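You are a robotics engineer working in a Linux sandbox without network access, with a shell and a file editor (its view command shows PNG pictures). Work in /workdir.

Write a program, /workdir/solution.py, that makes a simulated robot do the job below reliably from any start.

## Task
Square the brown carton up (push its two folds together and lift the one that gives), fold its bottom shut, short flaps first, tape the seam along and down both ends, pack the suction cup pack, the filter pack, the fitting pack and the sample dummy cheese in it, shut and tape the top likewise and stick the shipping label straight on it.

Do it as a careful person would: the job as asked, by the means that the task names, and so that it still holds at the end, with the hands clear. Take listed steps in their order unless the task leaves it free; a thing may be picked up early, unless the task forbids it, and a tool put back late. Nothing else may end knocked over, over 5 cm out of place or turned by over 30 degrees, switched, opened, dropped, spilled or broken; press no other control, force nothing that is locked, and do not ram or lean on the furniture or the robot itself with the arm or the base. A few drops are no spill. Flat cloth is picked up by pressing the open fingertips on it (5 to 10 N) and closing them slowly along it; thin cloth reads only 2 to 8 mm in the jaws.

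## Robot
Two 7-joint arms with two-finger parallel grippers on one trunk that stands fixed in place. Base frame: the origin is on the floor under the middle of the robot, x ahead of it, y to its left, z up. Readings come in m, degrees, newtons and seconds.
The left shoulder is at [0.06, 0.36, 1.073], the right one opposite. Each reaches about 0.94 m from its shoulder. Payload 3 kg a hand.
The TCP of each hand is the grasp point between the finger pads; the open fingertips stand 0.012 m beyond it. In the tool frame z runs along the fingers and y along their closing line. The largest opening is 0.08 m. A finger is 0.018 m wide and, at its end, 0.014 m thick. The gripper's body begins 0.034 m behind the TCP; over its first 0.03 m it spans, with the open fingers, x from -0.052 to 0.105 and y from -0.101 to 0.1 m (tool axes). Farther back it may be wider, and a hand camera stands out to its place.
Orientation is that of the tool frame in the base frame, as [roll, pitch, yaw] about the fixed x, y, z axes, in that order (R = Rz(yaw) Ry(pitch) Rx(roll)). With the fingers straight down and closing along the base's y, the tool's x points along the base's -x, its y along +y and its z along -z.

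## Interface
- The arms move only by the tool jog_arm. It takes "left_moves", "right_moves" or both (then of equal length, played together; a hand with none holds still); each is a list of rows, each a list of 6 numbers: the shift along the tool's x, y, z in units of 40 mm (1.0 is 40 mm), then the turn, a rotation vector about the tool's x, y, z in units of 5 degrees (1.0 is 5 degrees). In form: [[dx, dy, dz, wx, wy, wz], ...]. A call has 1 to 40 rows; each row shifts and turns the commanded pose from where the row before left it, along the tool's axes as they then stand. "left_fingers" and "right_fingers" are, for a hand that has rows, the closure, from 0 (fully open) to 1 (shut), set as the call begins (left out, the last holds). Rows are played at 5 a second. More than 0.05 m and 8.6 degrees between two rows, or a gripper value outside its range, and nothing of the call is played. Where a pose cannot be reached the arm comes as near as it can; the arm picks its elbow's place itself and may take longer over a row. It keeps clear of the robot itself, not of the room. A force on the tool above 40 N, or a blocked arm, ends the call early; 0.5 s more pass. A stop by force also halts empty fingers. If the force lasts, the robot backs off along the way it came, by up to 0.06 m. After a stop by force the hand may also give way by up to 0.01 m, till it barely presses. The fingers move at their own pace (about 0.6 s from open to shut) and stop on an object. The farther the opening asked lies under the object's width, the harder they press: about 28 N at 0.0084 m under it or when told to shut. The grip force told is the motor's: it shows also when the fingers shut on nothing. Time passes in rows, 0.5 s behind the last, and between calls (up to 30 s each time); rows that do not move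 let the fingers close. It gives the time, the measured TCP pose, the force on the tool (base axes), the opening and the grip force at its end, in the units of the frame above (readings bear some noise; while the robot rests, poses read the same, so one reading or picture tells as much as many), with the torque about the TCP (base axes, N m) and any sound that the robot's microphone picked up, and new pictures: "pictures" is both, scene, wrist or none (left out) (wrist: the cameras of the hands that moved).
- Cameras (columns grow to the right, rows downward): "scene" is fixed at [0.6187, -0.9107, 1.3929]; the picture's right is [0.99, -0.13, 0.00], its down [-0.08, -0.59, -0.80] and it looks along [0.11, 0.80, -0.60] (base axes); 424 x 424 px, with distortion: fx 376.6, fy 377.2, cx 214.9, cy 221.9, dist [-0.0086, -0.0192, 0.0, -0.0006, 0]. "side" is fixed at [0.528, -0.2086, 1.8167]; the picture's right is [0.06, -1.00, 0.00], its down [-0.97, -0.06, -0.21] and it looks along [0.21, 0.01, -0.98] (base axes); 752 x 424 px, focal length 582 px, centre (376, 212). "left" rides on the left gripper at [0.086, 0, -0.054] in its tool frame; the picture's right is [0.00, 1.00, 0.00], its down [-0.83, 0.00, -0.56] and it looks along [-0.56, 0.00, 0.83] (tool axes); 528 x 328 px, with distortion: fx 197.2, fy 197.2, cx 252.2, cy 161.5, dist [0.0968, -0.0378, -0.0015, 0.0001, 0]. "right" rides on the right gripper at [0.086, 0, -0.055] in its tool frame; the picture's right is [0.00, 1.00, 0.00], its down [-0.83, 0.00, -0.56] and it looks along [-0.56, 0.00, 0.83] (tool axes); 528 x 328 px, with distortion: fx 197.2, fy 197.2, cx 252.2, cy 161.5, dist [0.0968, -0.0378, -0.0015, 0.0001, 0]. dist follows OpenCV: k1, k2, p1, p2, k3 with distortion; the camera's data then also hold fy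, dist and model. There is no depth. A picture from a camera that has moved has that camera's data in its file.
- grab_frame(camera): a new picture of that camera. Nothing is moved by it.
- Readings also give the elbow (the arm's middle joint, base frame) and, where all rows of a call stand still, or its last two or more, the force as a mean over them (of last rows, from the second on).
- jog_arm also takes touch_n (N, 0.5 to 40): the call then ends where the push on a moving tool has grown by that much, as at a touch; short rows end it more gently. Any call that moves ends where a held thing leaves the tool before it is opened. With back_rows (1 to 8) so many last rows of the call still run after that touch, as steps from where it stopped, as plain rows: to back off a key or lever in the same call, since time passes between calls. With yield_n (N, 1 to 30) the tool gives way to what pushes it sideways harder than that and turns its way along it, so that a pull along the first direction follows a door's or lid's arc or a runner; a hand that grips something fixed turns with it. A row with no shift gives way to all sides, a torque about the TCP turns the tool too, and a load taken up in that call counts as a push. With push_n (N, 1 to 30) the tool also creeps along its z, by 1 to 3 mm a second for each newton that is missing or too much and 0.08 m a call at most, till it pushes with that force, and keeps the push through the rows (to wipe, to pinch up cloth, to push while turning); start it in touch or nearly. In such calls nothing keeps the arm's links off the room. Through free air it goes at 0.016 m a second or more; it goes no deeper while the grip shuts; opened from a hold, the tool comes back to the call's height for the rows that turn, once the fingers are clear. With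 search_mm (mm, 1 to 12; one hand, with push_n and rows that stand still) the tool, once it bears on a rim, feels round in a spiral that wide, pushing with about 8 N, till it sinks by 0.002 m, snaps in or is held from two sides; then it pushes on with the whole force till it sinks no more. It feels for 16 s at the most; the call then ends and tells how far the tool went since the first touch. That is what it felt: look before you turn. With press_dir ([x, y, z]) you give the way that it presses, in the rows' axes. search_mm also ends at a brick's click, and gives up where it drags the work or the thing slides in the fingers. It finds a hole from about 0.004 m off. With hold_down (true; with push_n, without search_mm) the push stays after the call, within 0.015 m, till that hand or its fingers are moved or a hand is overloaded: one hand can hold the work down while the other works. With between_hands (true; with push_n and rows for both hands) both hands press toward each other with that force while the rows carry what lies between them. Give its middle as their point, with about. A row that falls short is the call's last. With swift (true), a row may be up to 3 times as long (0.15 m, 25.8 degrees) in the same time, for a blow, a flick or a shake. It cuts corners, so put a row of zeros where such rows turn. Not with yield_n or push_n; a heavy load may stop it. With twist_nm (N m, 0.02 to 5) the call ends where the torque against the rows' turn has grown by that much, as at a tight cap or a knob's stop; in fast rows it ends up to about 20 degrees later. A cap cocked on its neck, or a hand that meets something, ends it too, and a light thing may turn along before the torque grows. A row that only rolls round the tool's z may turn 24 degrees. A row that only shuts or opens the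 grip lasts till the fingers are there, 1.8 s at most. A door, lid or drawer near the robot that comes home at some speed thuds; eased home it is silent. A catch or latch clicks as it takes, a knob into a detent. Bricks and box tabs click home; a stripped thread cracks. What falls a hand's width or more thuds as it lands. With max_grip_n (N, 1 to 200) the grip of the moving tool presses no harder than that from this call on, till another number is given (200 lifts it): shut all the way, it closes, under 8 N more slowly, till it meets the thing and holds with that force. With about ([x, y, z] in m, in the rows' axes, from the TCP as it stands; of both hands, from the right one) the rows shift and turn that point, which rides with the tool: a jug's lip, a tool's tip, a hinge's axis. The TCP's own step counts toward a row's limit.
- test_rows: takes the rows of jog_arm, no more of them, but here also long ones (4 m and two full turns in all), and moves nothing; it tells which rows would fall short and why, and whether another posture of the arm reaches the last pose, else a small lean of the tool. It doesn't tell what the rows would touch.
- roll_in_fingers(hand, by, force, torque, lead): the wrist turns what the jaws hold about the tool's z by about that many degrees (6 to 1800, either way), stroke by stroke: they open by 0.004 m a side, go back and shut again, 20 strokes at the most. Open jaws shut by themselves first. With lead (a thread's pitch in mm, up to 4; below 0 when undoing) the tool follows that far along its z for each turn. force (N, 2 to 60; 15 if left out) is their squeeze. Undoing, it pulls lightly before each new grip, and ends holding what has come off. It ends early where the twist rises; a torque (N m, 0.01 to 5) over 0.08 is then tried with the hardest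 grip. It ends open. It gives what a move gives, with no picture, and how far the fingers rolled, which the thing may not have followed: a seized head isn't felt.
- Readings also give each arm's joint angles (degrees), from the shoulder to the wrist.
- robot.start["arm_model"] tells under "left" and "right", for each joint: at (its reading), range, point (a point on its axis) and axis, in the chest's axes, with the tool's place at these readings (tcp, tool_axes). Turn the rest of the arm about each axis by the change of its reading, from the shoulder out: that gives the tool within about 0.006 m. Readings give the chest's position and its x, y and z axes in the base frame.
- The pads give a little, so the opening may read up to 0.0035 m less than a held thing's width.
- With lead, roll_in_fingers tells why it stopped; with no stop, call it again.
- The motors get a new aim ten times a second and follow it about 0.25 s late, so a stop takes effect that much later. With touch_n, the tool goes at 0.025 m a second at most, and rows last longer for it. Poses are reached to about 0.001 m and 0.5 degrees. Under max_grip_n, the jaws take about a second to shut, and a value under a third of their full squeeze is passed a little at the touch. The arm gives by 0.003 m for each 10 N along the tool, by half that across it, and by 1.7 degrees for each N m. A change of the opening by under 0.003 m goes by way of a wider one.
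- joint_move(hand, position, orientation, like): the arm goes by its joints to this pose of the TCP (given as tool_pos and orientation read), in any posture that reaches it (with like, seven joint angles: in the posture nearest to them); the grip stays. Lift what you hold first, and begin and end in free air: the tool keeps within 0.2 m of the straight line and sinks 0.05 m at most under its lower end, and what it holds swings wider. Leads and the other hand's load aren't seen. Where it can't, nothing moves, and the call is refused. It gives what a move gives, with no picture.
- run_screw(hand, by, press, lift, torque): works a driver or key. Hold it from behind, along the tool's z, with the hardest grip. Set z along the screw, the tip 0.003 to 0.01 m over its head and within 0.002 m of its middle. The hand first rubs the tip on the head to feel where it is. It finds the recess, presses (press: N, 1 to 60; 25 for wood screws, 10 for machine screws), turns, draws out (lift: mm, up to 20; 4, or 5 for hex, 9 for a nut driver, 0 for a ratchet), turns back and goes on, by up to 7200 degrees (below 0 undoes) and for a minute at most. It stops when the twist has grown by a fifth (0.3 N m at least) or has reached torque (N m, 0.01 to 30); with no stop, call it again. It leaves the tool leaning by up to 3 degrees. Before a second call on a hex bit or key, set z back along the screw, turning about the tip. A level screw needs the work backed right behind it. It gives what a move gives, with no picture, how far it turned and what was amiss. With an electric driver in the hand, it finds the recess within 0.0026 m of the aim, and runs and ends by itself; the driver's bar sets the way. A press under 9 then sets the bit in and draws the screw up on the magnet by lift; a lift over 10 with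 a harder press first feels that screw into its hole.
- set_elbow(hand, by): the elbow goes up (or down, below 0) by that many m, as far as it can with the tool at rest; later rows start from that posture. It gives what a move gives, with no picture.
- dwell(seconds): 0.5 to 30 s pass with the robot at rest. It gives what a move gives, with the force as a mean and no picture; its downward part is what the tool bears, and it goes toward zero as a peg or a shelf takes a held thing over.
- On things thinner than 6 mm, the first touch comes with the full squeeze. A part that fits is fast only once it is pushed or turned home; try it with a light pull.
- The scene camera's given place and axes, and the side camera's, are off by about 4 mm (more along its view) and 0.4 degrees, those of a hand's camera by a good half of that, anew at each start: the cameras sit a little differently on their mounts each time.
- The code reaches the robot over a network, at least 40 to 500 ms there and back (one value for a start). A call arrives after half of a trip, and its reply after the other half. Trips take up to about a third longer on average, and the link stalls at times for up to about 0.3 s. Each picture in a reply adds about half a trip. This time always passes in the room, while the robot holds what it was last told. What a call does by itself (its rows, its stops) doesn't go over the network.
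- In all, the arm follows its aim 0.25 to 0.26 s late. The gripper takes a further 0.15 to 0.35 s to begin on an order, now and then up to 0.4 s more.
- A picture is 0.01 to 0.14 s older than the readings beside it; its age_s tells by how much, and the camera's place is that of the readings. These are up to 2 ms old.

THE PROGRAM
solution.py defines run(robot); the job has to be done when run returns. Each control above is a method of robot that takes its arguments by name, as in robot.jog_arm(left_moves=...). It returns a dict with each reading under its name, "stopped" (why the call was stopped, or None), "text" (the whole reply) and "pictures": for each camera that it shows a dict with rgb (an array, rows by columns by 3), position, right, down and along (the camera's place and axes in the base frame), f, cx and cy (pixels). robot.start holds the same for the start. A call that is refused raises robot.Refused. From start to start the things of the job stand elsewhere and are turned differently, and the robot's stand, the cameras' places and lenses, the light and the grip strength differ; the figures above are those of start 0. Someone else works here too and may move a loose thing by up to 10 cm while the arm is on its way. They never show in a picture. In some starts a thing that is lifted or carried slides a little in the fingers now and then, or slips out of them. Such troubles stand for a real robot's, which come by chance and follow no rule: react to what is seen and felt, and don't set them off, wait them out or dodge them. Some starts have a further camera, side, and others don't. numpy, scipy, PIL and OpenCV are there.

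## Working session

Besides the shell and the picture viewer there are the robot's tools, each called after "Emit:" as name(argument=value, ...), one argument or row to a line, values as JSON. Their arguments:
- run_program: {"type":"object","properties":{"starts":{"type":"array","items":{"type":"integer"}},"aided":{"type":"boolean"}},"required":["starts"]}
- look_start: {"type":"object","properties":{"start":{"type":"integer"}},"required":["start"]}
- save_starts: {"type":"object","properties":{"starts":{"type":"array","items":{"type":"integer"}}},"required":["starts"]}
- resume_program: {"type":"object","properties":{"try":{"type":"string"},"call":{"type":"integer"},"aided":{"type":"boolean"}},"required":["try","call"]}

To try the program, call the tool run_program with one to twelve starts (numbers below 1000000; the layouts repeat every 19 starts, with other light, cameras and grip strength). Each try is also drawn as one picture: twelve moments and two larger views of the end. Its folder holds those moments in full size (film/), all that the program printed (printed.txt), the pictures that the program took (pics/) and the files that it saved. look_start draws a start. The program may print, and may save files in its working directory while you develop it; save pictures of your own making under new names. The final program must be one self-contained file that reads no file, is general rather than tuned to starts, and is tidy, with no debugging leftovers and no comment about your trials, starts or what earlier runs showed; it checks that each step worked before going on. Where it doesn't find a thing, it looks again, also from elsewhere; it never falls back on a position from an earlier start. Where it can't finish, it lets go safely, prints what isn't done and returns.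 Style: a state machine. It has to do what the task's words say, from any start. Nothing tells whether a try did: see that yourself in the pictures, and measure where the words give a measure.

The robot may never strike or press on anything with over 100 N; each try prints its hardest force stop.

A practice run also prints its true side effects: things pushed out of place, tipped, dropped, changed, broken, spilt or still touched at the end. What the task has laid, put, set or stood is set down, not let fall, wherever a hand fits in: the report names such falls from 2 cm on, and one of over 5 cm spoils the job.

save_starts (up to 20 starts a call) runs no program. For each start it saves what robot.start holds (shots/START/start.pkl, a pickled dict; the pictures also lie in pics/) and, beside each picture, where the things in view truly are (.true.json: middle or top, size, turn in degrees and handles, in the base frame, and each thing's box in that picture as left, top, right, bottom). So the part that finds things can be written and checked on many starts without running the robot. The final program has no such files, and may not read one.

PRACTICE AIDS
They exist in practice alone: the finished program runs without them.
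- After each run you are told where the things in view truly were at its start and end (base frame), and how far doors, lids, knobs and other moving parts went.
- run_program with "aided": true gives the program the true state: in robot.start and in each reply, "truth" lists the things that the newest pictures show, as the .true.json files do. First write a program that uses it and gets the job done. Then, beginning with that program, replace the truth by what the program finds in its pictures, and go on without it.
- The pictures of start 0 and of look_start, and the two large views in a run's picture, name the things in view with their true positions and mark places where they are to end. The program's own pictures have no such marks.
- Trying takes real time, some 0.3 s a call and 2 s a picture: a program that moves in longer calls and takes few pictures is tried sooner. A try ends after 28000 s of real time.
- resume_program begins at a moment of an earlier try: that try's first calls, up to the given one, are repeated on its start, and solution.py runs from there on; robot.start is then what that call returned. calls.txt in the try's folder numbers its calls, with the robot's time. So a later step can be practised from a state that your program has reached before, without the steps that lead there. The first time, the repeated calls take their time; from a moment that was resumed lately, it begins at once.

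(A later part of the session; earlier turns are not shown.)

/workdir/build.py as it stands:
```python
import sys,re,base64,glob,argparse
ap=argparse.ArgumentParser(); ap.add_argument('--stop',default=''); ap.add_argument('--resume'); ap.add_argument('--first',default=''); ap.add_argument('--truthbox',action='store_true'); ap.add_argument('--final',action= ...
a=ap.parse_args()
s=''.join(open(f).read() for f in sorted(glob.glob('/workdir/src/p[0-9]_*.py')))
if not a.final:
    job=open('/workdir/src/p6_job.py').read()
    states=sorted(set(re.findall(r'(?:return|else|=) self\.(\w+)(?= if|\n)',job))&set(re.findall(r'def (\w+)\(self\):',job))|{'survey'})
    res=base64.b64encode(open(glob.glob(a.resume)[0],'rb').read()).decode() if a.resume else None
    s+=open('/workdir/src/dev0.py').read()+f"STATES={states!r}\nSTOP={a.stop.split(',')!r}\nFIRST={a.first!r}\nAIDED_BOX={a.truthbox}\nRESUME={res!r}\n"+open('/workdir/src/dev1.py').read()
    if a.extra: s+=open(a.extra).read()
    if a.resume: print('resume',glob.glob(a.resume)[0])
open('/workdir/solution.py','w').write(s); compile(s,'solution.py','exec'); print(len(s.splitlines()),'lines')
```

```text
truly, at the start (base frame, m): brown carton middle [0.667, -0.21, 0.742], turned -76.0 degrees; suction cup pack middle [0.607, 0.105, 0.758], turned -22.0 degrees; brown carton inside top [0.627, -0.22, 0.818], turned -76.0 degrees; filter pack middle [0.691, 0.004, 0.76], turned 52.0 degrees; fitting pack middle [0.772, 0.056, 0.754], turned 77.0 degrees; sample dummy cheese middle [0.779, 0.196, 0.758], turned -177.0 degrees; shipping label middle [0.872, 0.017, 0.815], turned -88.0 degrees; brown carton front bottom flap middle [0.584, -0.231, 0.742], turned to 0.0 degrees (shut 90.0, open 0.0); brown carton left bottom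 flap middle [0.58, -0.201, 0.748], turned to 0.0 degrees (shut 90.0, open 0.0); brown carton back bottom flap middle [0.62, -0.376, 0.751], turned to 0.0 degrees (shut 90.0, open 0.0); brown carton right bottom flap middle [0.631, -0.405, 0.744], turned to -0.0 degrees (shut 90.0, open 0.0); brown carton left wall middle [0.66, -0.181, 0.748], turned to 2.0 degrees (shut 90.0, open 0.0); brown carton back wall middle [0.704, -0.355, 0.751], turned to 178.0 degrees (shut 90.0, open 0.0); brown carton right wall middle [0.711, -0.385, 0.744], turned to 2.0 degrees (shut 90.0, open 0.0)
truly, at the end (base frame, m): brown carton middle [0.704, -0.29, 0.79], turned 180.0 degrees; suction cup pack middle [0.752, -0.21, 0.765], turned 179.0 degrees; brown carton inside top [0.705, -0.213, 0.748], turned 180.0 degrees; filter pack middle [0.666, -0.212, 0.767], turned 177.0 degrees; fitting pack middle [0.662, -0.213, 0.801], turned 180.0 degrees; sample dummy cheese middle [0.743, -0.211, 0.801], turned 146.0 degrees; shipping label middle [0.696, -0.244, 0.84], turned -91.0 degrees; blue tape gun middle [0.724, -0.538, 0.769], turned 1.0 degrees; label feeder middle [0.898, 0.017, 0.777], turned -88.0 degrees; brown carton front top flap middle [0.704, -0.252, 0.838], turned to 90.1 degrees (shut 90.0, open 0.0); brown carton back top flap middle [0.7, -0.174, 0.838], turned to 90.0 degrees (shut 90.0, open 0.0); brown carton back wall middle [0.7, -0.136, 0.79], turned to 92.0 degrees (shut 90.0, open 0.0)
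truly, parts that move: brown carton front bottom flap turns from 90 (shut) to 0 (open) degrees: 0 at the start, -112.1 to 90.3 on the way, 90 at the end; brown carton left bottom flap turns from 90 (shut) to 0 (open) degrees: 0 at the start, -3.8 to 107.7 on the way, 89.7 at the end; brown carton back bottom flap turns from 90 (shut) to 0 (open) degrees: 0 at the start, -105.4 to 90.3 on the way, 90 at the end; brown carton right bottom flap turns from 90 (shut) to 0 (open) degrees: -0 at the start, -1.6 to 109.4 on the way, 89.7 at the end; brown carton left wall turns from 90 (shut) to 0 (open) degrees: 2 at the start, 2 to 135 on the way, 88 at the end; brown carton back wall turns from 90 (shut) to 0 (open) degrees: 178 at the start, 45 to 178 on the way, 92 at the end; brown carton right wall turns from 90 (shut) to 0 (open) degrees: 2 at the start, 2 to 135 on the way, 88 at the end; brown carton back top flap turns from 90 (shut) to 0 (open) degrees: 0 at the start, -108.3 to 90.3 on the way, 90 at the end
true_up: a pose was out of reach
The job is done.

start 191: the program ran to its end; ended at 970 s after 399 calls; force stops 0; side effects: none; picture: runs/075_start191/film.png
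truly, at the start (base frame, m): brown carton middle [0.696, -0.245, 0.742], turned -85.0 degrees; suction cup pack middle [0.585, -0.003, 0.758], turned -155.0 degrees; brown carton inside top [0.655, -0.249, 0.818], turned -85.0 degrees; filter pack middle [0.667, 0.215, 0.76], turned -136.0 degrees; fitting pack middle [0.721, 0.115, 0.754], turned -179.0 degrees; sample dummy cheese middle [0.691, -0.071, 0.758], turned -44.0 degrees; shipping label middle [0.898, 0.049, 0.815], turned -59.0 degrees; brown carton front bottom flap middle [0.61, -0.253, 0.742], turned to 0.0 degrees (shut 90.0, open 0.0); brown carton left bottom flap middle [0.612, -0.223, 0.748], turned to 0.0 degrees (shut 90.0, open 0.0); brown carton back bottom flap middle [0.625, -0.402, 0.751], turned to 0.0 degrees (shut 90.0, open 0.0); brown carton left wall middle [0.694, -0.215, 0.748], turned to 2.0 degrees (shut 90.0, open 0.0); brown carton right bottom flap middle [0.632, -0.432, 0.744], turned to -0.0 degrees (shut 90.0, open 0.0); brown carton back wall middle [0.711, -0.394, 0.751], turned to 178.0 degrees (shut 90.0, open 0.0); brown carton right wall middle [0.714, -0.424, 0.744], turned to 2.0 degrees (shut 90.0, open 0.0); brown carton left top flap middle [0.776, -0.207, 0.748], turned to 0.0 degrees (shut 90.0, open 0.0); brown carton front top flap middle [0.782, -0.236, 0.742], turned to 0.0 degrees (shut 90.0, open 0.0)
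truly, at the end (base frame, m): brown carton middle [0.708, -0.287, 0.79], turned 179.0 degrees; suction cup pack middle [0.753, -0.212, 0.765], turned 178.0 degrees; brown carton inside top [0.709, -0.211, 0.748], turned 179.0 degrees; filter pack middle [0.673, -0.208, 0.767], turned -1.0 degrees; fitting pack middle [0.668, -0.207, 0.801], turned 179.0 degrees; sample dummy cheese middle [0.745, -0.212, 0.801], turned 9.0 degrees; shipping label middle [0.699, -0.239, 0.84], turned -91.0 degrees; blue tape gun middle [0.823, -0.662, 0.769], turned -13.0 degrees; label feeder middle [0.92, 0.063, 0.777], turned -59.0 degrees; brown carton back top flap middle [0.703, -0.172, 0.838], turned to 90.0 degrees (shut 90.0, open 0.0); brown carton back wall middle [0.704, -0.134, 0.79], turned to 92.5 degrees (shut 90.0, open 0.0); brown carton front top flap middle [0.708, -0.249, 0.838], turned to 90.1 degrees (shut 90.0, open 0.0)
truly, parts that move: brown carton front bottom flap turns from 90 (shut) to 0 (open) degrees: 0 at the start, -110.4 to 90.3 on the way, 90 at the end; brown carton left bottom flap turns from 90 (shut) to 0 (open) degrees: 0 at the start, -4.5 to 111.4 on the way, 89.7 at the end; brown carton back bottom flap turns from 90 (shut) to 0 (open) degrees: 0 at the start, -108.9 to 90.3 on the way, 90 at the end; brown carton left wall turns from 90 (shut) to 0 (open) degrees: 2 at the start, 2 to 132 on the way, 87.5 at the end; brown carton right bottom flap turns from 90 (shut) to 0 (open) degrees: -0 at the start, -2.7 to 106.8 on the way, 89.7 at the end; brown carton back wall turns from 90 (shut) to 0 (open) degrees: 178 at the start, 48 to 178 on the way, 92.5 at the end; brown carton right wall turns from 90 (shut) to 0 (open) degrees: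 2 at the start, 2 to 132 on the way, 87.5 at the end; brown carton left top flap turns from 90 (shut) to 0 (open) degrees: 0 at the start, 0 to 93.9 on the way, 89.8 at the end
The job is done.

start 192: the program ran to its end; ended at 947 s after 396 calls; force stops 0; side effects: none; picture: runs/075_start192/film.png
truly, at the start (base frame, m): brown carton middle [0.665, -0.135, 0.742], turned -91.0 degrees; suction cup pack middle [0.629, 0.198, 0.758], turned 148.0 degrees; brown carton inside top [0.623, -0.134, 0.818], turned -91.0 degrees; filter pack middle [0.646, 0.057, 0.76], turned 95.0 degrees; fitting pack middle [0.74, 0.186, 0.754], turned 160.0 degrees; sample dummy cheese middle [0.776, 0.021, 0.758], turned -95.0 degrees; shipping label middle [0.87, 0.115, 0.815], turned -90.0 degrees; brown carton back bottom flap middle [0.576, -0.283, 0.751], turned to 0.0 degrees (shut 90.0, open 0.0); brown carton back wall middle [0.662, -0.285, 0.751], turned to 178.0 degrees (shut 90.0, open 0.0); brown carton right bottom flap middle [0.579, -0.313, 0.744], turned to -0.0 degrees (shut 90.0, open 0.0); brown carton right wall middle [0.662, -0.315, 0.744], turned to 2.0 degrees (shut 90.0, open 0.0); brown carton front bottom flap middle [0.579, -0.133, 0.742], turned to 0.0 degrees (shut 90.0, open 0.0); brown carton left bottom flap middle [0.584, -0.103, 0.748], turned to 0.0 degrees (shut 90.0, open 0.0); brown carton back top flap middle [0.749, -0.287, 0.751], turned to 0.0 degrees (shut 90.0, open 0.0); brown carton left wall middle [0.666, -0.105, 0.748], turned to 2.0 degrees (shut 90.0, open 0.0); brown carton right top flap middle [0.744, -0.317, 0.744], turned to -0.0 degrees (shut 90.0, open 0.0)
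truly, at the end (base frame, m): brown carton middle [0.706, -0.29, 0.79], turned 179.0 degrees; suction cup pack middle [0.755, -0.211, 0.765], turned -1.0 degrees; brown carton inside top [0.707, -0.213, 0.748], turned 179.0 degrees; filter pack middle [0.667, -0.211, 0.767], turned 178.0 degrees; fitting pack middle [0.661, -0.211, 0.801], turned 179.0 degrees; sample dummy cheese middle [0.743, -0.215, 0.801], turned -133.0 degrees; shipping label middle [0.698, -0.242, 0.84], turned -91.0 degrees; blue tape gun middle [0.737, -0.588, 0.769], turned 10.0 degrees; label feeder middle [0.896, 0.115, 0.777], turned -90.0 degrees; brown carton front top flap middle [0.707, -0.252, 0.838], turned to 90.1 degrees (shut 90.0, open 0.0); brown carton back top flap middle [0.701, -0.175, 0.838], turned to 90.0 degrees (shut 90.0, open 0.0); brown carton back wall middle [0.702, -0.136, 0.79], turned to 92.5 degrees (shut 90.0, open 0.0)
truly, parts that move: brown carton back bottom flap turns from 90 (shut) to 0 (open) degrees: 0 at the start, -109.3 to 90.3 on the way, 90 at the end; brown carton back wall turns from 90 (shut) to 0 (open) degrees: 178 at the start, 49.2 to 178 on the way, 92.5 at the end; brown carton right bottom flap turns from 90 (shut) to 0 (open) degrees: -0 at the start, -4.1 to 109.4 on the way, 89.7 at the end; brown carton right wall turns from 90 (shut) to 0 (open) degrees: 2 at the start, 2 to 130.8 on the way, 87.5 at the end; brown carton front bottom flap turns from 90 (shut) to 0 (open) degrees: 0 at the start, -110.8 to 90.3 on the way, 90 at the end; brown carton left bottom flap turns from 90 (shut) to 0 (open) degrees: 0 at the start, -5.4 to 111.3 on the way, 89.7 at the end; brown carton back top flap turns from 90 (shut) to 0 (open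) degrees: 0 at the start, -106.4 to 90.3 on the way, 90 at the end; brown carton left wall turns from 90 (shut) to 0 (open) degrees: 2 at the start, 2 to 130.8 on the way, 87.5 at the end
pack: the left hand's jaws read 0.000 m instead of 0.044 m
The job is done.

start 193: the program ran to its end; ended at 626 s after 268 calls; force stops 1, the hardest at 40 N; side effects: none; picture: runs/075_start193/film.png
truly, at the start (base frame, m): brown carton middle [0.727, -0.324, 0.742], turned -89.0 degrees; suction cup pack middle [0.686, 0.18, 0.758], turned -13.0 degrees; brown carton inside top [0.685, -0.324, 0.818], turned -89.0 degrees; filter pack middle [0.685, -0.067, 0.76], turned 39.0 degrees; fitting pack middle [0.615, 0.025, 0.754], turned 11.0 degrees; sample dummy cheese middle [0.865, -0.163, 0.758], turned 12.0 degrees; shipping label middle [0.866, 0.069, 0.815], turned -90.0 degrees; brown carton left bottom flap middle [0.644, -0.295, 0.748], turned to 0.0 degrees (shut 90.0, open 0.0); brown carton front bottom flap middle [0.64, -0.325, 0.742], turned to 0.0 degrees (shut 90.0, open 0.0); brown carton back bottom flap middle [0.642, -0.475, 0.751], turned to 0.0 degrees (shut 90.0, open 0.0); brown carton right bottom flap middle [0.646, -0.505, 0.744], turned to -0.0 degrees (shut 90.0, open 0.0); brown carton left wall middle [0.726, -0.294, 0.748], turned to 2.0 degrees (shut 90.0, open 0.0); brown carton back wall middle [0.728, -0.474, 0.751], turned to 178.0 degrees (shut 90.0, open 0.0)
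truly, at the end (base frame, m): brown carton middle [0.55, -0.309, 0.864], turned -33.0 degrees; suction cup pack middle [0.686, 0.18, 0.758], turned -13.0 degrees; brown carton inside top [0.591, -0.244, 0.906], turned -33.0 degrees; filter pack middle [0.708, 0.084, 0.76], turned 32.0 degrees; fitting pack middle [0.612, 0.012, 0.754], turned -56.0 degrees; sample dummy cheese middle [0.6, 0.121, 0.758], turned 50.0 degrees; shipping label middle [0.866, 0.069, 0.815], turned -90.0 degrees; blue tape gun middle [0.748, -0.668, 0.769], turned 22.0 degrees; brown carton front bottom flap middle [0.561, -0.291, 0.944], turned to 33.4 degrees (shut 90.0, open 0.0); brown carton right bottom flap middle [0.652, -0.282, 0.909], turned to 88.5 degrees (shut 90.0, open 0.0); brown carton right wall middle [0.683, -0.304, 0.864], turned to 87.7 degrees (shut 90.0, open 0.0); label feeder middle [0.892, 0.069, 0.777], turned -90.0 degrees; brown carton back bottom flap middle [0.623, -0.206, 0.939], turned to 45.7 degrees (shut 90.0, open 0.0); brown carton right top flap middle [0.683, -0.304, 0.782], turned to -0.0 degrees (shut 90.0, open 0.0); brown carton back wall middle [0.638, -0.183, 0.864], turned to 92.3 degrees (shut 90.0, open 0.0); brown carton front top flap middle [0.55, -0.308, 0.778], turned to 1.4 degrees (shut 90.0, open 0.0)
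truly, parts that move: brown carton left bottom flap turns from 90 (shut) to 0 (open) degrees: 0 at the start, -6.2 to 108.8 on the way, 88.1 at the end; brown carton front bottom flap turns from 90 (shut) to 0 (open) degrees: 0 at the start, -107.5 to 90.3 on the way, 33.4 at the end; brown carton back bottom flap turns from 90 (shut) to 0 (open) degrees: 0 at the start, -108.6 to 90.3 on the way, 45.7 at the end; brown carton right bottom flap turns from 90 (shut) to 0 (open) degrees: -0 at the start, -2.3 to 112.6 on the way, 88.5 at the end; brown carton left wall turns from 90 (shut) to 0 (open) degrees: 2 at the start, 2 to 132.8 on the way, 87.7 at the end; brown carton back wall turns from 90 (shut) to 0 (open) degrees: 178 at the start, 47.2 to 178 on the way, 92.3 at the end; brown carton right wall turns from 90 (shut) to 0 (open) degrees: 2 at the start, 2 to 132.8 on the way, 87.7 at the end; brown carton back top flap turns from 90 (shut) to 0 (open) degrees: 0 at the start, -1.1 to 4.6 on the way, -0.2 at the end
clear_room: stopped in row 7 (right hand): the held thing left the tool; the commanded pose is now the measured one
aim_gun: stopped in row 26 (right hand): the held thing left the tool; the commanded pose is now the measured one
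aim_gun: stopped in row 9 (left hand): the force on the tool passed its limit at 40 N (the readings are from after the stop); the commanded pose is now the measured one
cut_tape: the tape gun's roller has missed the carton
cut_tape: the tape gun's roller has missed the carton
cut_tape: the tape gun's roller has missed the carton
cut_tape: the tape gun's roller has missed the carton
cut_tape: the tape gun's roller has missed the carton
see_again: the carton is not to be seen
Not done: shut and tape its bottom; pack the suction cup pack; pack the filter pack; pack the fitting pack; pack the sample dummy cheese; shut and tape its top; stick the label on

start 194: the program ran to its end; ended at 1121 s after 431 calls; force stops 0; side effects: none; picture: runs/075_start194/film.png
truly, at the start (base frame, m): brown carton middle [0.765, -0.155, 0.742], turned -90.0 degrees; suction cup pack middle [0.804, 0.127, 0.758], turned -67.0 degrees; brown carton inside top [0.723, -0.155, 0.818], turned -90.0 degrees; filter pack middle [0.618, 0.145, 0.76], turned 139.0 degrees; fitting pack middle [0.732, 0.249, 0.754], turned -126.0 degrees; sample dummy cheese middle [0.737, 0.01, 0.758], turned -75.0 degrees; shipping label middle [0.92, 0.115, 0.815], turned -90.0 degrees; brown carton back bottom flap middle [0.679, -0.305, 0.751], turned to 0.0 degrees (shut 90.0, open 0.0); brown carton front bottom flap middle [0.679, -0.155, 0.742], turned to 0.0 degrees (shut 90.0, open 0.0); brown carton right bottom flap middle [0.682, -0.335, 0.744], turned to -0.0 degrees (shut 90.0, open 0.0); brown carton left bottom flap middle [0.683, -0.125, 0.748], turned to 0.0 degrees (shut 90.0, open 0.0); brown carton back wall middle [0.765, -0.305, 0.751], turned to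 178.0 degrees (shut 90.0, open 0.0); brown carton left wall middle [0.765, -0.125, 0.748], turned to 2.0 degrees (shut 90.0, open 0.0); brown carton back top flap middle [0.851, -0.305, 0.751], turned to 0.0 degrees (shut 90.0, open 0.0); brown carton front top flap middle [0.851, -0.155, 0.742], turned to 0.0 degrees (shut 90.0, open 0.0); brown carton left top flap middle [0.847, -0.125, 0.748], turned to 0.0 degrees (shut 90.0, open 0.0)
truly, at the end (base frame, m): brown carton middle [0.7, -0.29, 0.79], turned 180.0 degrees; suction cup pack middle [0.745, -0.213, 0.765], turned 179.0 degrees; brown carton inside top [0.7, -0.213, 0.748], turned 180.0 degrees; filter pack middle [0.659, -0.213, 0.767], turned -180.0 degrees; fitting pack middle [0.658, -0.213, 0.801], turned -1.0 degrees; sample dummy cheese middle [0.736, -0.213, 0.801], turned -22.0 degrees; shipping label middle [0.691, -0.241, 0.84], turned -90.0 degrees; blue tape gun middle [0.791, -0.588, 0.769], turned 10.0 degrees; label feeder middle [0.946, 0.115, 0.777], turned -90.0 degrees; brown carton front top flap middle [0.7, -0.252, 0.838], turned to 90.1 degrees (shut 90.0, open 0.0); brown carton back top flap middle [0.696, -0.174, 0.838], turned to 90.0 degrees (shut 90.0, open 0.0); brown carton back wall middle [0.696, -0.136, 0.79], turned to 92.0 degrees (shut 90.0, open 0.0)
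truly, parts that move: brown carton back bottom flap turns from 90 (shut) to 0 (open) degrees: 0 at the start, -108.3 to 90.3 on the way, 90 at the end; brown carton front bottom flap turns from 90 (shut) to 0 (open) degrees: 0 at the start, -109.2 to 90.3 on the way, 90 at the end; brown carton right bottom flap turns from 90 (shut) to 0 (open) degrees: -0 at the start, -0.8 to 111.8 on the way, 89.7 at the end; brown carton left bottom flap turns from 90 (shut) to 0 (open) degrees: 0 at the start, -6.5 to 110 on the way, 89.7 at the end; brown carton back wall turns from 90 (shut) to 0 (open) degrees: 178 at the start, 46.5 to 178 on the way, 92 at the end; brown carton left wall turns from 90 (shut) to 0 (open) degrees: 2 at the start, 2 to 133.5 on the way, 88 at the end; brown carton back top flap turns from 90 (shut) to 0 (open) degrees: 0 at the start, -107.8 to 90.3 on the way, 90 at the end; brown carton front top flap turns from 90 (shut) to 0 (open) degrees: 0 at the start, -109.5 to 90.3 on the way, 90.1 at the end
pack: stopped in row 5 (right hand): the held thing left the tool; the commanded pose is now the measured one
pack: stopped in row 5 (left hand): the held thing left the tool; the commanded pose is now the measured one
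take_gun: stopped in row 10 (right hand): the held thing left the tool; the commanded pose is now the measured one
The job is done.

start 195: the program ran to its end; ended at 1209 s after 423 calls; force stops 0; side effects: none; picture: runs/075_start195/film.png
truly, at the start (base frame, m): brown carton middle [0.792, -0.293, 0.742], turned -117.0 degrees; suction cup pack middle [0.705, -0.095, 0.758], turned 110.0 degrees; brown carton inside top [0.754, -0.274, 0.818], turned -117.0 degrees; filter pack middle [0.836, -0.098, 0.76], turned -46.0 degrees; fitting pack middle [0.708, 0.104, 0.754], turned 67.0 degrees; sample dummy cheese middle [0.659, 0.009, 0.758], turned -37.0 degrees; shipping label middle [0.825, 0.05, 0.815], turned -64.0 degrees; brown carton back bottom flap middle [0.648, -0.389, 0.751], turned to 0.0 degrees (shut 90.0, open 0.0); brown carton back wall middle [0.725, -0.427, 0.751], turned to 178.0 degrees (shut 90.0, open 0.0); brown carton front bottom flap middle [0.715, -0.255, 0.742], turned to 0.0 degrees (shut 90.0, open 0.0); brown carton left bottom flap middle [0.732, -0.229, 0.748], turned to 0.0 degrees (shut 90.0, open 0.0); brown carton back top flap middle [0.802, -0.466, 0.751], turned to 0.0 degrees (shut 90.0, open 0.0); brown carton left wall middle [0.806, -0.266, 0.748], turned to 2.0 degrees (shut 90.0, open 0.0)
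truly, at the end (base frame, m): brown carton middle [0.693, -0.293, 0.79], turned 179.0 degrees; suction cup pack middle [0.743, -0.214, 0.765], turned -1.0 degrees; brown carton inside top [0.694, -0.216, 0.748], turned 179.0 degrees; filter pack middle [0.653, -0.216, 0.767], turned 179.0 degrees; fitting pack middle [0.651, -0.215, 0.801], turned 179.0 degrees; sample dummy cheese middle [0.733, -0.215, 0.801], turned 16.0 degrees; shipping label middle [0.687, -0.247, 0.84], turned -90.0 degrees; label feeder middle [0.849, 0.061, 0.777], turned -64.0 degrees; blue tape gun middle [0.838, -0.701, 0.769], turned -3.0 degrees; brown carton front top flap middle [0.693, -0.255, 0.838], turned to 90.0 degrees (shut 90.0, open 0.0); brown carton back top flap middle [0.691, -0.177, 0.838], turned to 89.9 degrees (shut 90.0, open 0.0); brown carton back wall middle [0.691, -0.139, 0.79], turned to 91.4 degrees (shut 90.0, open 0.0)
truly, parts that move: brown carton back bottom flap turns from 90 (shut) to 0 (open) degrees: 0 at the start, -108.9 to 90.3 on the way, 90 at the end; brown carton back wall turns from 90 (shut) to 0 (open) degrees: 178 at the start, 45 to 178 on the way, 91.4 at the end; brown carton front bottom flap turns from 90 (shut) to 0 (open) degrees: 0 at the start, -108.8 to 90.3 on the way, 90 at the end; brown carton left bottom flap turns from 90 (shut) to 0 (open) degrees: 0 at the start, -4.8 to 107.5 on the way, 89.7 at the end; brown carton back top flap turns from 90 (shut) to 0 (open) degrees: 0 at the start, -107.3 to 90.3 on the way, 89.9 at the end; brown carton left wall turns from 90 (shut) to 0 (open) degrees: 2 at the start, 2 to 135 on the way, 88.6 at the end; brown carton left top flap turns from 90 (shut) to 0 (open) degrees: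 0 at the start, 0 to 97.3 on the way, 89.7 at the end; brown carton front top flap turns from 90 (shut) to 0 (open) degrees: 0 at the start, -109.5 to 90.3 on the way, 90 at the end
The job is done.

start 196: the program ran to its end; ended at 1134 s after 483 calls; force stops 1, the hardest at 40 N; side effects: none; picture: runs/075_start196/film.png
truly, at the start (base frame, m): brown carton middle [0.665, -0.257, 0.742], turned -95.0 degrees; suction cup pack middle [0.634, -0.067, 0.758], turned 103.0 degrees; brown carton inside top [0.623, -0.254, 0.818], turned -95.0 degrees; filter pack middle [0.664, 0.062, 0.76], turned -31.0 degrees; fitting pack middle [0.847, 0.071, 0.754], turned 32.0 degrees; sample dummy cheese middle [0.689, 0.159, 0.758], turned 175.0 degrees; shipping label middle [0.824, -0.052, 0.815], turned -95.0 degrees; brown carton left bottom flap middle [0.585, -0.22, 0.748], turned to 0.0 degrees (shut 90.0, open 0.0); brown carton front bottom flap middle [0.579, -0.25, 0.742], turned to 0.0 degrees (shut 90.0, open 0.0); brown carton back bottom flap middle [0.566, -0.399, 0.751], turned to 0.0 degrees (shut 90.0, open 0.0); brown carton left wall middle [0.668, -0.227, 0.748], turned to 2.0 degrees (shut 90.0, open 0.0); label feeder middle [0.85, -0.054, 0.777], turned -95.0 degrees; brown carton back wall middle [0.653, -0.407, 0.751], turned to 178.0 degrees (shut 90.0, open 0.0); brown carton left top flap middle [0.75, -0.234, 0.748], turned to 0.0 degrees (shut 90.0, open 0.0); brown carton front top flap middle [0.751, -0.265, 0.742], turned to 0.0 degrees (shut 90.0, open 0.0)
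truly, at the end (base frame, m): brown carton middle [0.689, -0.327, 0.79], turned 179.0 degrees; suction cup pack middle [0.735, -0.25, 0.765], turned 179.0 degrees; brown carton inside top [0.69, -0.25, 0.748], turned 179.0 degrees; filter pack middle [0.646, -0.247, 0.767], turned -1.0 degrees; fitting pack middle [0.647, -0.248, 0.801], turned 179.0 degrees; sample dummy cheese middle [0.727, -0.25, 0.801], turned 138.0 degrees; shipping label middle [0.681, -0.281, 0.84], turned -90.0 degrees; blue tape gun middle [0.8, -0.74, 0.769], turned 1.0 degrees; brown carton front top flap middle [0.689, -0.288, 0.838], turned to 90.1 degrees (shut 90.0, open 0.0); label feeder middle [0.849, -0.054, 0.777], turned -95.0 degrees
truly, parts that move: brown carton left bottom flap turns from 90 (shut) to 0 (open) degrees: 0 at the start, -4.9 to 108.7 on the way, 89.7 at the end; brown carton front bottom flap turns from 90 (shut) to 0 (open) degrees: 0 at the start, -107.5 to 90.3 on the way, 90 at the end; brown carton back bottom flap turns from 90 (shut) to 0 (open) degrees: 0 at the start, -108.9 to 90.3 on the way, 90 at the end; brown carton left wall turns from 90 (shut) to 0 (open) degrees: 2 at the start, 2 to 135 on the way, 88.3 at the end; brown carton back wall turns from 90 (shut) to 0 (open) degrees: 178 at the start, 45 to 178 on the way, 91.7 at the end; brown carton left top flap turns from 90 (shut) to 0 (open) degrees: 0 at the start, 0 to 96.7 on the way, 89.8 at the end; brown carton front top flap turns from 90 (shut) to 0 (open) degrees: 0 at the start, -108.8 to 90.3 on the way, 90.1 at the end; brown carton back top flap turns from 90 (shut) to 0 (open) degrees: 0 at the start, -108.4 to 90.3 on the way, 90 at the end
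return_gun: stopped in row 16 (right hand): the held thing left the tool; the commanded pose is now the measured one
fetch_gun: stopped in row 19 (left hand): the force on the tool passed its limit at 40 N (the readings are from after the stop); the commanded pose is now the measured one
The job is done.

start 197: the program ran to its end; ended at 912 s after 384 calls; force stops 0; side effects: none; picture: runs/075_start197/film.png
truly, at the start (base frame, m): brown carton middle [0.704, -0.206, 0.742], turned -58.0 degrees; suction cup pack middle [0.599, 0.213, 0.758], turned 96.0 degrees; brown carton inside top [0.668, -0.229, 0.818], turned -58.0 degrees; filter pack middle [0.658, -0.037, 0.76], turned 18.0 degrees; fitting pack middle [0.664, 0.086, 0.754], turned -16.0 degrees; sample dummy cheese middle [0.765, 0.033, 0.758], turned 11.0 degrees; shipping label middle [0.894, 0.16, 0.815], turned -115.0 degrees; brown carton left bottom flap middle [0.618, -0.225, 0.748], turned to 0.0 degrees (shut 90.0, open 0.0); brown carton front bottom flap middle [0.631, -0.252, 0.742], turned to 0.0 degrees (shut 90.0, open 0.0); label feeder middle [0.917, 0.149, 0.777], turned -115.0 degrees; brown carton left wall middle [0.688, -0.181, 0.748], turned to 2.0 degrees (shut 90.0, open 0.0); brown carton back bottom flap middle [0.711, -0.379, 0.751], turned to 0.0 degrees (shut 90.0, open 0.0); brown carton right bottom flap middle [0.73, -0.403, 0.744], turned to -0.0 degrees (shut 90.0, open 0.0); brown carton back wall middle [0.784, -0.333, 0.751], turned to 178.0 degrees (shut 90.0, open 0.0); brown carton left top flap middle [0.757, -0.137, 0.748], turned to 0.0 degrees (shut 90.0, open 0.0); brown carton right wall middle [0.8, -0.359, 0.744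], turned to 2.0 degrees (shut 90.0, open 0.0)
truly, at the end (base frame, m): brown carton middle [0.7, -0.282, 0.79], turned -178.0 degrees; suction cup pack middle [0.74, -0.199, 0.765], turned 2.0 degrees; brown carton inside top [0.697, -0.205, 0.748], turned -178.0 degrees; filter pack middle [0.666, -0.204, 0.767], turned -178.0 degrees; fitting pack middle [0.651, -0.206, 0.801], turned 2.0 degrees; sample dummy cheese middle [0.731, -0.202, 0.801], turned 65.0 degrees; shipping label middle [0.692, -0.233, 0.84], turned -88.0 degrees; blue tape gun middle [0.761, -0.589, 0.769], turned -1.0 degrees; label feeder middle [0.917, 0.149, 0.777], turned -115.0 degrees; brown carton back top flap middle [0.69, -0.167, 0.838], turned to 90.1 degrees (shut 90.0, open 0.0); brown carton back wall middle [0.689, -0.129, 0.79], turned to 92.4 degrees (shut 90.0, open 0.0); brown carton front top flap middle [0.699, -0.244, 0.838], turned to 90.1 degrees (shut 90.0, open 0.0)
truly, parts that move: brown carton left bottom flap turns from 90 (shut) to 0 (open) degrees: 0 at the start, -7.1 to 108.9 on the way, 89.7 at the end; brown carton front bottom flap turns from 90 (shut) to 0 (open) degrees: 0 at the start, -109.9 to 90.3 on the way, 90 at the end; brown carton left wall turns from 90 (shut) to 0 (open) degrees: 2 at the start, 2 to 133.1 on the way, 87.6 at the end; brown carton back bottom flap turns from 90 (shut) to 0 (open) degrees: 0 at the start, -106.3 to 90.3 on the way, 90 at the end; brown carton right bottom flap turns from 90 (shut) to 0 (open) degrees: -0 at the start, -1.4 to 109.7 on the way, 89.7 at the end; brown carton back wall turns from 90 (shut) to 0 (open) degrees: 178 at the start, 46.9 to 178 on the way, 92.4 at the end; brown carton left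 top flap turns from 90 (shut) to 0 (open) degrees: 0 at the start, 0 to 97.8 on the way, 89.8 at the end; brown carton right wall turns from 90 (shut) to 0 (open) degrees: 2 at the start, 2 to 133.1 on the way, 87.6 at the end
clear_room: stopped in row 9 (left hand): the held thing left the tool; the commanded pose is now the measured one
pin_label: it found no way there; nothing moved
The job is done.

start 198: the program ran to its end; ended at 983 s after 398 calls; force stops 0; side effects: none; picture: runs/075_start198/film.png
truly, at the start (base frame, m): brown carton middle [0.665, -0.262, 0.742], turned -52.0 degrees; suction cup pack middle [0.64, 0.188, 0.758], turned -123.0 degrees; brown carton inside top [0.631, -0.287, 0.818], turned -52.0 degrees; filter pack middle [0.684, 0.03, 0.76], turned 83.0 degrees; fitting pack middle [0.778, 0.196, 0.754], turned 148.0 degrees; sample dummy cheese middle [0.794, -0.097, 0.758], turned 168.0 degrees; shipping label middle [0.852, 0.049, 0.815], turned -98.0 degrees; brown carton front bottom flap middle [0.596, -0.314, 0.742], turned to 0.0 degrees (shut 90.0, open 0.0); brown carton left bottom flap middle [0.581, -0.288, 0.748], turned to 0.0 degrees (shut 90.0, open 0.0); brown carton back bottom flap middle [0.688, -0.433, 0.751], turned to 0.0 degrees (shut 90.0, open 0.0); brown carton left wall middle [0.646, -0.238, 0.748], turned to 2.0 degrees (shut 90.0, open 0.0); brown carton back wall middle [0.756, -0.38, 0.751], turned to 178.0 degrees (shut 90.0, open 0.0); brown carton left top flap middle [0.712, -0.187, 0.748], turned to 0.0 degrees (shut 90.0, open 0.0); brown carton front top flap middle [0.733, -0.209, 0.742], turned to 0.0 degrees (shut 90.0, open 0.0); brown carton back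 top flap middle [0.824, -0.328, 0.751], turned to 0.0 degrees (shut 90.0, open 0.0); blue tape gun middle [0.77, -0.619, 0.769], turned 12.0 degrees
truly, at the end (base frame, m): brown carton middle [0.7, -0.288, 0.79], turned 179.0 degrees; suction cup pack middle [0.75, -0.21, 0.765], turned -180.0 degrees; brown carton inside top [0.701, -0.211, 0.748], turned 179.0 degrees; filter pack middle [0.661, -0.21, 0.767], turned -1.0 degrees; fitting pack middle [0.657, -0.207, 0.801], turned 0.0 degrees; sample dummy cheese middle [0.737, -0.21, 0.801], turned 101.0 degrees; shipping label middle [0.69, -0.242, 0.84], turned -90.0 degrees; blue tape gun middle [0.775, -0.62, 0.769], turned 12.0 degrees; label feeder middle [0.878, 0.045, 0.777], turned -98.0 degrees; brown carton front top flap middle [0.701, -0.249, 0.838], turned to 90.1 degrees (shut 90.0, open 0.0); brown carton back top flap middle [0.695, -0.172, 0.838], turned to 90.0 degrees (shut 90.0, open 0.0); brown carton back wall middle [0.695, -0.134, 0.79], turned to 92.5 degrees (shut 90.0, open 0.0)
truly, parts that move: brown carton front bottom flap turns from 90 (shut) to 0 (open) degrees: 0 at the start, -107.6 to 90.3 on the way, 90 at the end; brown carton left bottom flap turns from 90 (shut) to 0 (open) degrees: 0 at the start, -6.7 to 106.7 on the way, 89.7 at the end; brown carton back bottom flap turns from 90 (shut) to 0 (open) degrees: 0 at the start, -108.1 to 90.3 on the way, 90 at the end; brown carton left wall turns from 90 (shut) to 0 (open) degrees: 2 at the start, 2 to 135 on the way, 87.5 at the end; brown carton back wall turns from 90 (shut) to 0 (open) degrees: 178 at the start, 45 to 178 on the way, 92.5 at the end; brown carton left top flap turns from 90 (shut) to 0 (open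) degrees: 0 at the start, 0 to 95.4 on the way, 89.7 at the end; brown carton front top flap turns from 90 (shut) to 0 (open) degrees: 0 at the start, -109.1 to 90.3 on the way, 90.1 at the end; brown carton back top flap turns from 90 (shut) to 0 (open) degrees: 0 at the start, -109.6 to 90.3 on the way, 90 at the end
square_up: the fingers are not at the carton's folds
The job is done.
```

View /workdir/runs/075_start193/film.png

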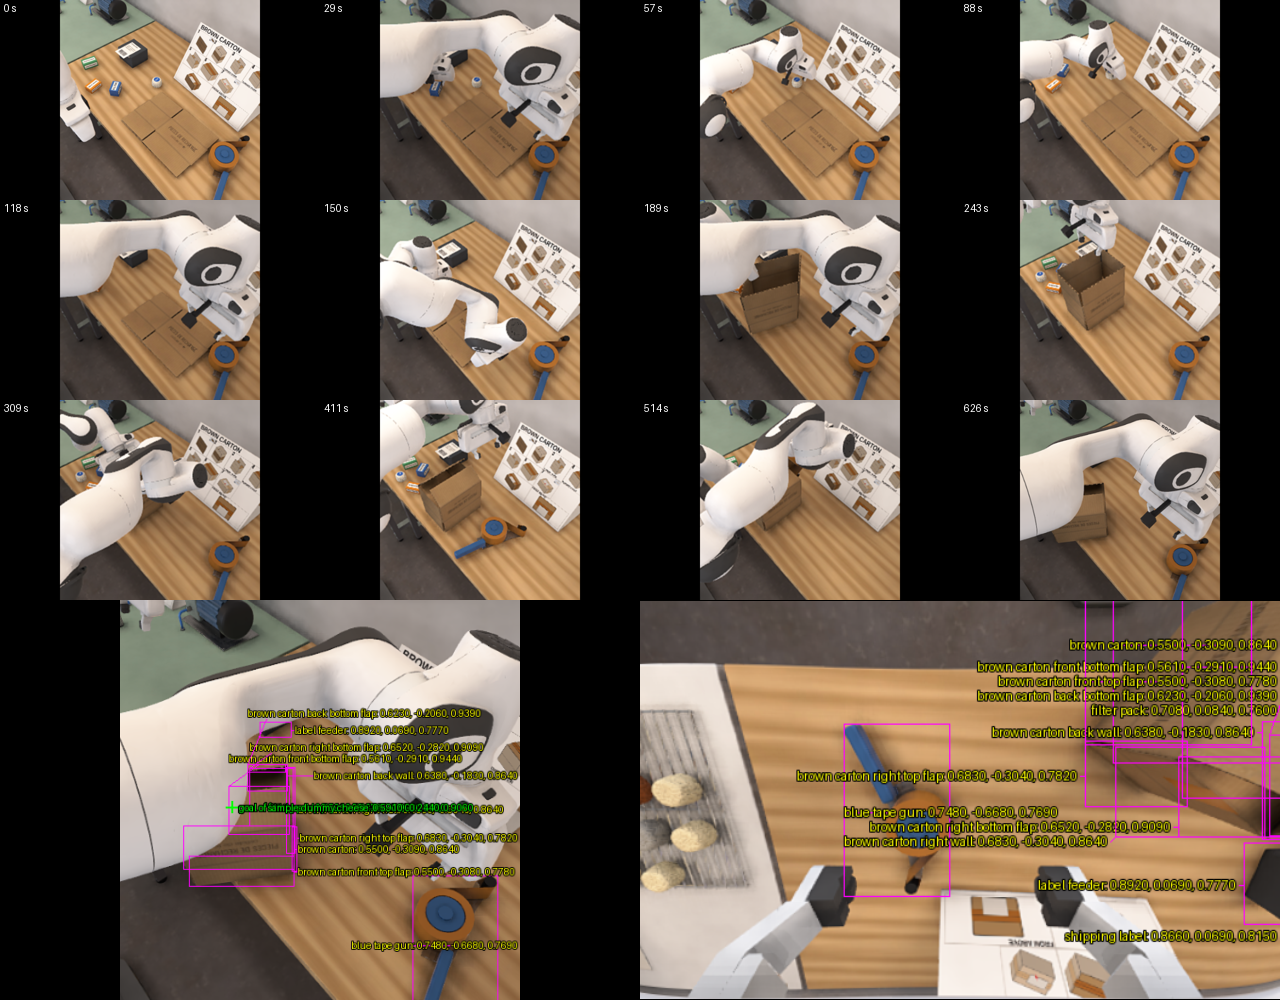

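```bash
cd /workdir && sed -n 95,270p runs/075_start193/calls.txt | cut -c1-130 | awk '{printf "%s | ", $0} END{print ""}' | cut -c1-9000; ls runs/075_start193/pics | tr '\n' ' '
```

```text
95 232.6 s jog_arm | 96 233.9 s jog_arm | 97 235.3 s jog_arm | 98 237.7 s jog_arm | 99 243.2 s jog_arm | 100 243.3 s grab_frame | 101 247.8 s jog_arm | 102 250.0 s jog_arm | 103 253.8 s jog_arm | 104 255.1 s jog_arm | 105 258.7 s jog_arm | 106 262.2 s jog_arm | 107 265.1 s jog_arm | 108 268.5 s jog_arm | 109 270.5 s jog_arm | 110 274.2 s jog_arm | 111 275.8 s jog_arm | 112 278.4 s dwell | 113 279.7 s jog_arm | 114 281.7 s jog_arm | 115 284.9 s jog_arm | 116 286.8 s jog_arm | 117 290.8 s jog_arm | 118 294.2 s jog_arm | 119 297.1 s jog_arm | 120 300.3 s jog_arm | 121 301.4 s jog_arm | 122 303.6 s jog_arm | 123 306.0 s jog_arm | 124 309.0 s jog_arm | 125 312.1 s jog_arm | 126 314.5 s jog_arm | 127 317.8 s jog_arm | 128 320.3 s jog_arm | 129 323.3 s jog_arm | 130 324.8 s jog_arm | 131 328.5 s jog_arm | 132 328.6 s grab_frame | 133 332.3 s jog_arm | 134 332.3 s grab_frame | 135 335.6 s jog_arm | 136 337.6 s jog_arm | 137 339.4 s jog_arm | 138 341.9 s jog_arm | 139 347.5 s jog_arm | 140 351.1 s jog_arm | 141 351.2 s grab_frame | 142 353.0 s jog_arm | 143 353.1 s grab_frame | 144 354.8 s jog_arm | 145 354.9 s grab_frame | 146 357.6 s jog_arm | 147 357.7 s grab_frame | 148 359.5 s jog_arm | 149 360.9 s jog_arm | 150 364.0 s jog_arm | 151 367.3 s jog_arm | 152 367.3 s grab_frame | 153 369.6 s jog_arm | 154 369.7 s grab_frame | 155 373.1 s jog_arm | 156 373.1 s grab_frame | 157 376.5 s jog_arm | 158 376.6 s grab_frame | 159 378.4 s jog_arm | 160 378.5 s grab_frame | 161 380.4 s jog_arm | 162 380.5 s grab_frame | 163 387.6 s jog_arm | 164 389.6 s jog_arm | 165 394.1 s jog_arm | 166 396.3 s jog_arm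 | 167 400.4 s jog_arm | 168 402.0 s jog_arm | 169 405.8 s jog_arm | 170 405.8 s grab_frame | 171 407.3 s jog_arm | 172 407.4 s grab_frame | 173 410.8 s jog_arm | 174 410.9 s grab_frame | 175 414.3 s jog_arm | 176 414.3 s grab_frame | 177 416.2 s jog_arm | 178 416.2 s grab_frame | 179 418.2 s jog_arm | 180 418.2 s grab_frame | 181 425.0 s jog_arm | 182 428.0 s jog_arm | 183 431.2 s jog_arm | 184 434.9 s jog_arm | 185 437.5 s jog_arm | 186 440.5 s jog_arm | 187 441.9 s jog_arm | 188 445.0 s jog_arm | 189 445.1 s grab_frame | 190 448.8 s jog_arm | 191 448.8 s grab_frame | 192 452.3 s jog_arm | 193 454.3 s jog_arm | 194 456.2 s jog_arm | 195 459.6 s jog_arm | 196 461.9 s jog_arm | 197 466.4 s jog_arm | 198 471.0 s jog_arm | 199 473.6 s jog_arm | 200 474.9 s jog_arm | 201 478.9 s jog_arm | 202 478.9 s grab_frame | 203 482.8 s jog_arm | 204 482.8 s grab_frame | 205 486.7 s jog_arm | 206 486.8 s grab_frame | 207 490.1 s jog_arm | 208 492.1 s jog_arm | 209 493.9 s jog_arm | 210 496.4 s jog_arm | 211 504.6 s jog_arm | 212 504.7 s grab_frame | 213 506.7 s jog_arm | 214 506.7 s grab_frame | 215 508.0 s jog_arm | 216 508.0 s grab_frame | 217 510.1 s jog_arm | 218 512.2 s jog_arm | 219 513.6 s jog_arm | 220 514.9 s jog_arm | 221 516.3 s jog_arm | 222 518.1 s jog_arm | 223 519.8 s jog_arm | 224 521.6 s jog_arm | 225 523.4 s jog_arm | 226 524.7 s jog_arm | 227 527.7 s jog_arm | 228 529.7 s jog_arm | 229 531.0 s jog_arm | 230 532.8 s jog_arm | 231 534.8 s jog_arm | 232 536.5 s jog_arm | 233 541.1 s jog_arm | 234 542.4 s jog_arm | 235 544.6 s jog_arm | 236 547.0 s jog_arm | 237 549.7 s jog_arm | 238 552.7 s jog_arm | 239 555.1 s jog_arm | 240 557.2 s jog_arm | 241 559.0 s jog_arm | 242 561.5 s jog_arm | 243 563.9 s jog_arm | 244 567.1 s jog_arm | 245 569.5 s jog_arm | 246 572.6 s jog_arm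 | 247 575.0 s jog_arm | 248 578.1 s jog_arm | 249 580.5 s jog_arm | 250 583.7 s jog_arm | 251 586.0 s jog_arm | 252 587.8 s jog_arm | 253 589.1 s jog_arm | 254 592.9 s jog_arm | 255 601.5 s jog_arm | 256 602.8 s jog_arm | 257 607.3 s jog_arm | 258 609.1 s jog_arm | 259 610.6 s jog_arm | 260 613.7 s jog_arm | 261 613.8 s grab_frame | 262 617.4 s jog_arm | 263 617.5 s grab_frame | 264 619.4 s jog_arm | 265 619.5 s grab_frame | 266 621.4 s jog_arm | 267 624.7 s jog_arm | 268 626.1 s jog_arm | 
000_left.json 000_left.png 000_right.json 000_right.png 000_scene.json 000_scene.png 000_side.json 000_side.png 005_right.json 005_right.png 006_left.json 006_left.png 008_right.json 008_right.png 016_left.json 016_left.png 029_left.json 029_left.png 033_right.json 033_right.png 048_right.json 048_right.png 050_right.json 050_right.png 063_right.json 063_right.png 067_left.json 067_left.png 080_left.json 080_left.png 083_right.json 083_right.png 092_right.json 092_right.png 115_right.json 115_right.png 129_right.json 129_right.png 166_right.json 166_right.png 168_right.json 168_right.png 176_right.json 176_right.png 178_right.json 178_right.png 180_right.json 180_right.png 182_right.json 182_right.png 188_right.json 188_right.png 190_right.json 190_right.png 192_right.json 192_right.png 194_right.json 194_right.png 196_right.json 196_right.png 198_right.json 198_right.png 207_right.json 207_right.png 209_right.json 209_right.png 212_right.json 212_right.png 214_right.json 214_right.png 216_right.json 216_right.png 218_right.json 218_right.png 228_right.json 228_right.png 230_right.json 230_right.png 242_right.json 242_right.png 244_right.json 244_right.png 247_right.json 247_right.png 253_left.json 253_left.png 255_left.json 255_left.png 257_left.json 257_left.png 306_right.json 306_right.png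 308_right.json 308_right.png 310_right.json 310_right.png 
```

```bash
cd /workdir && python3 build.py
```

```text
2501 lines
```

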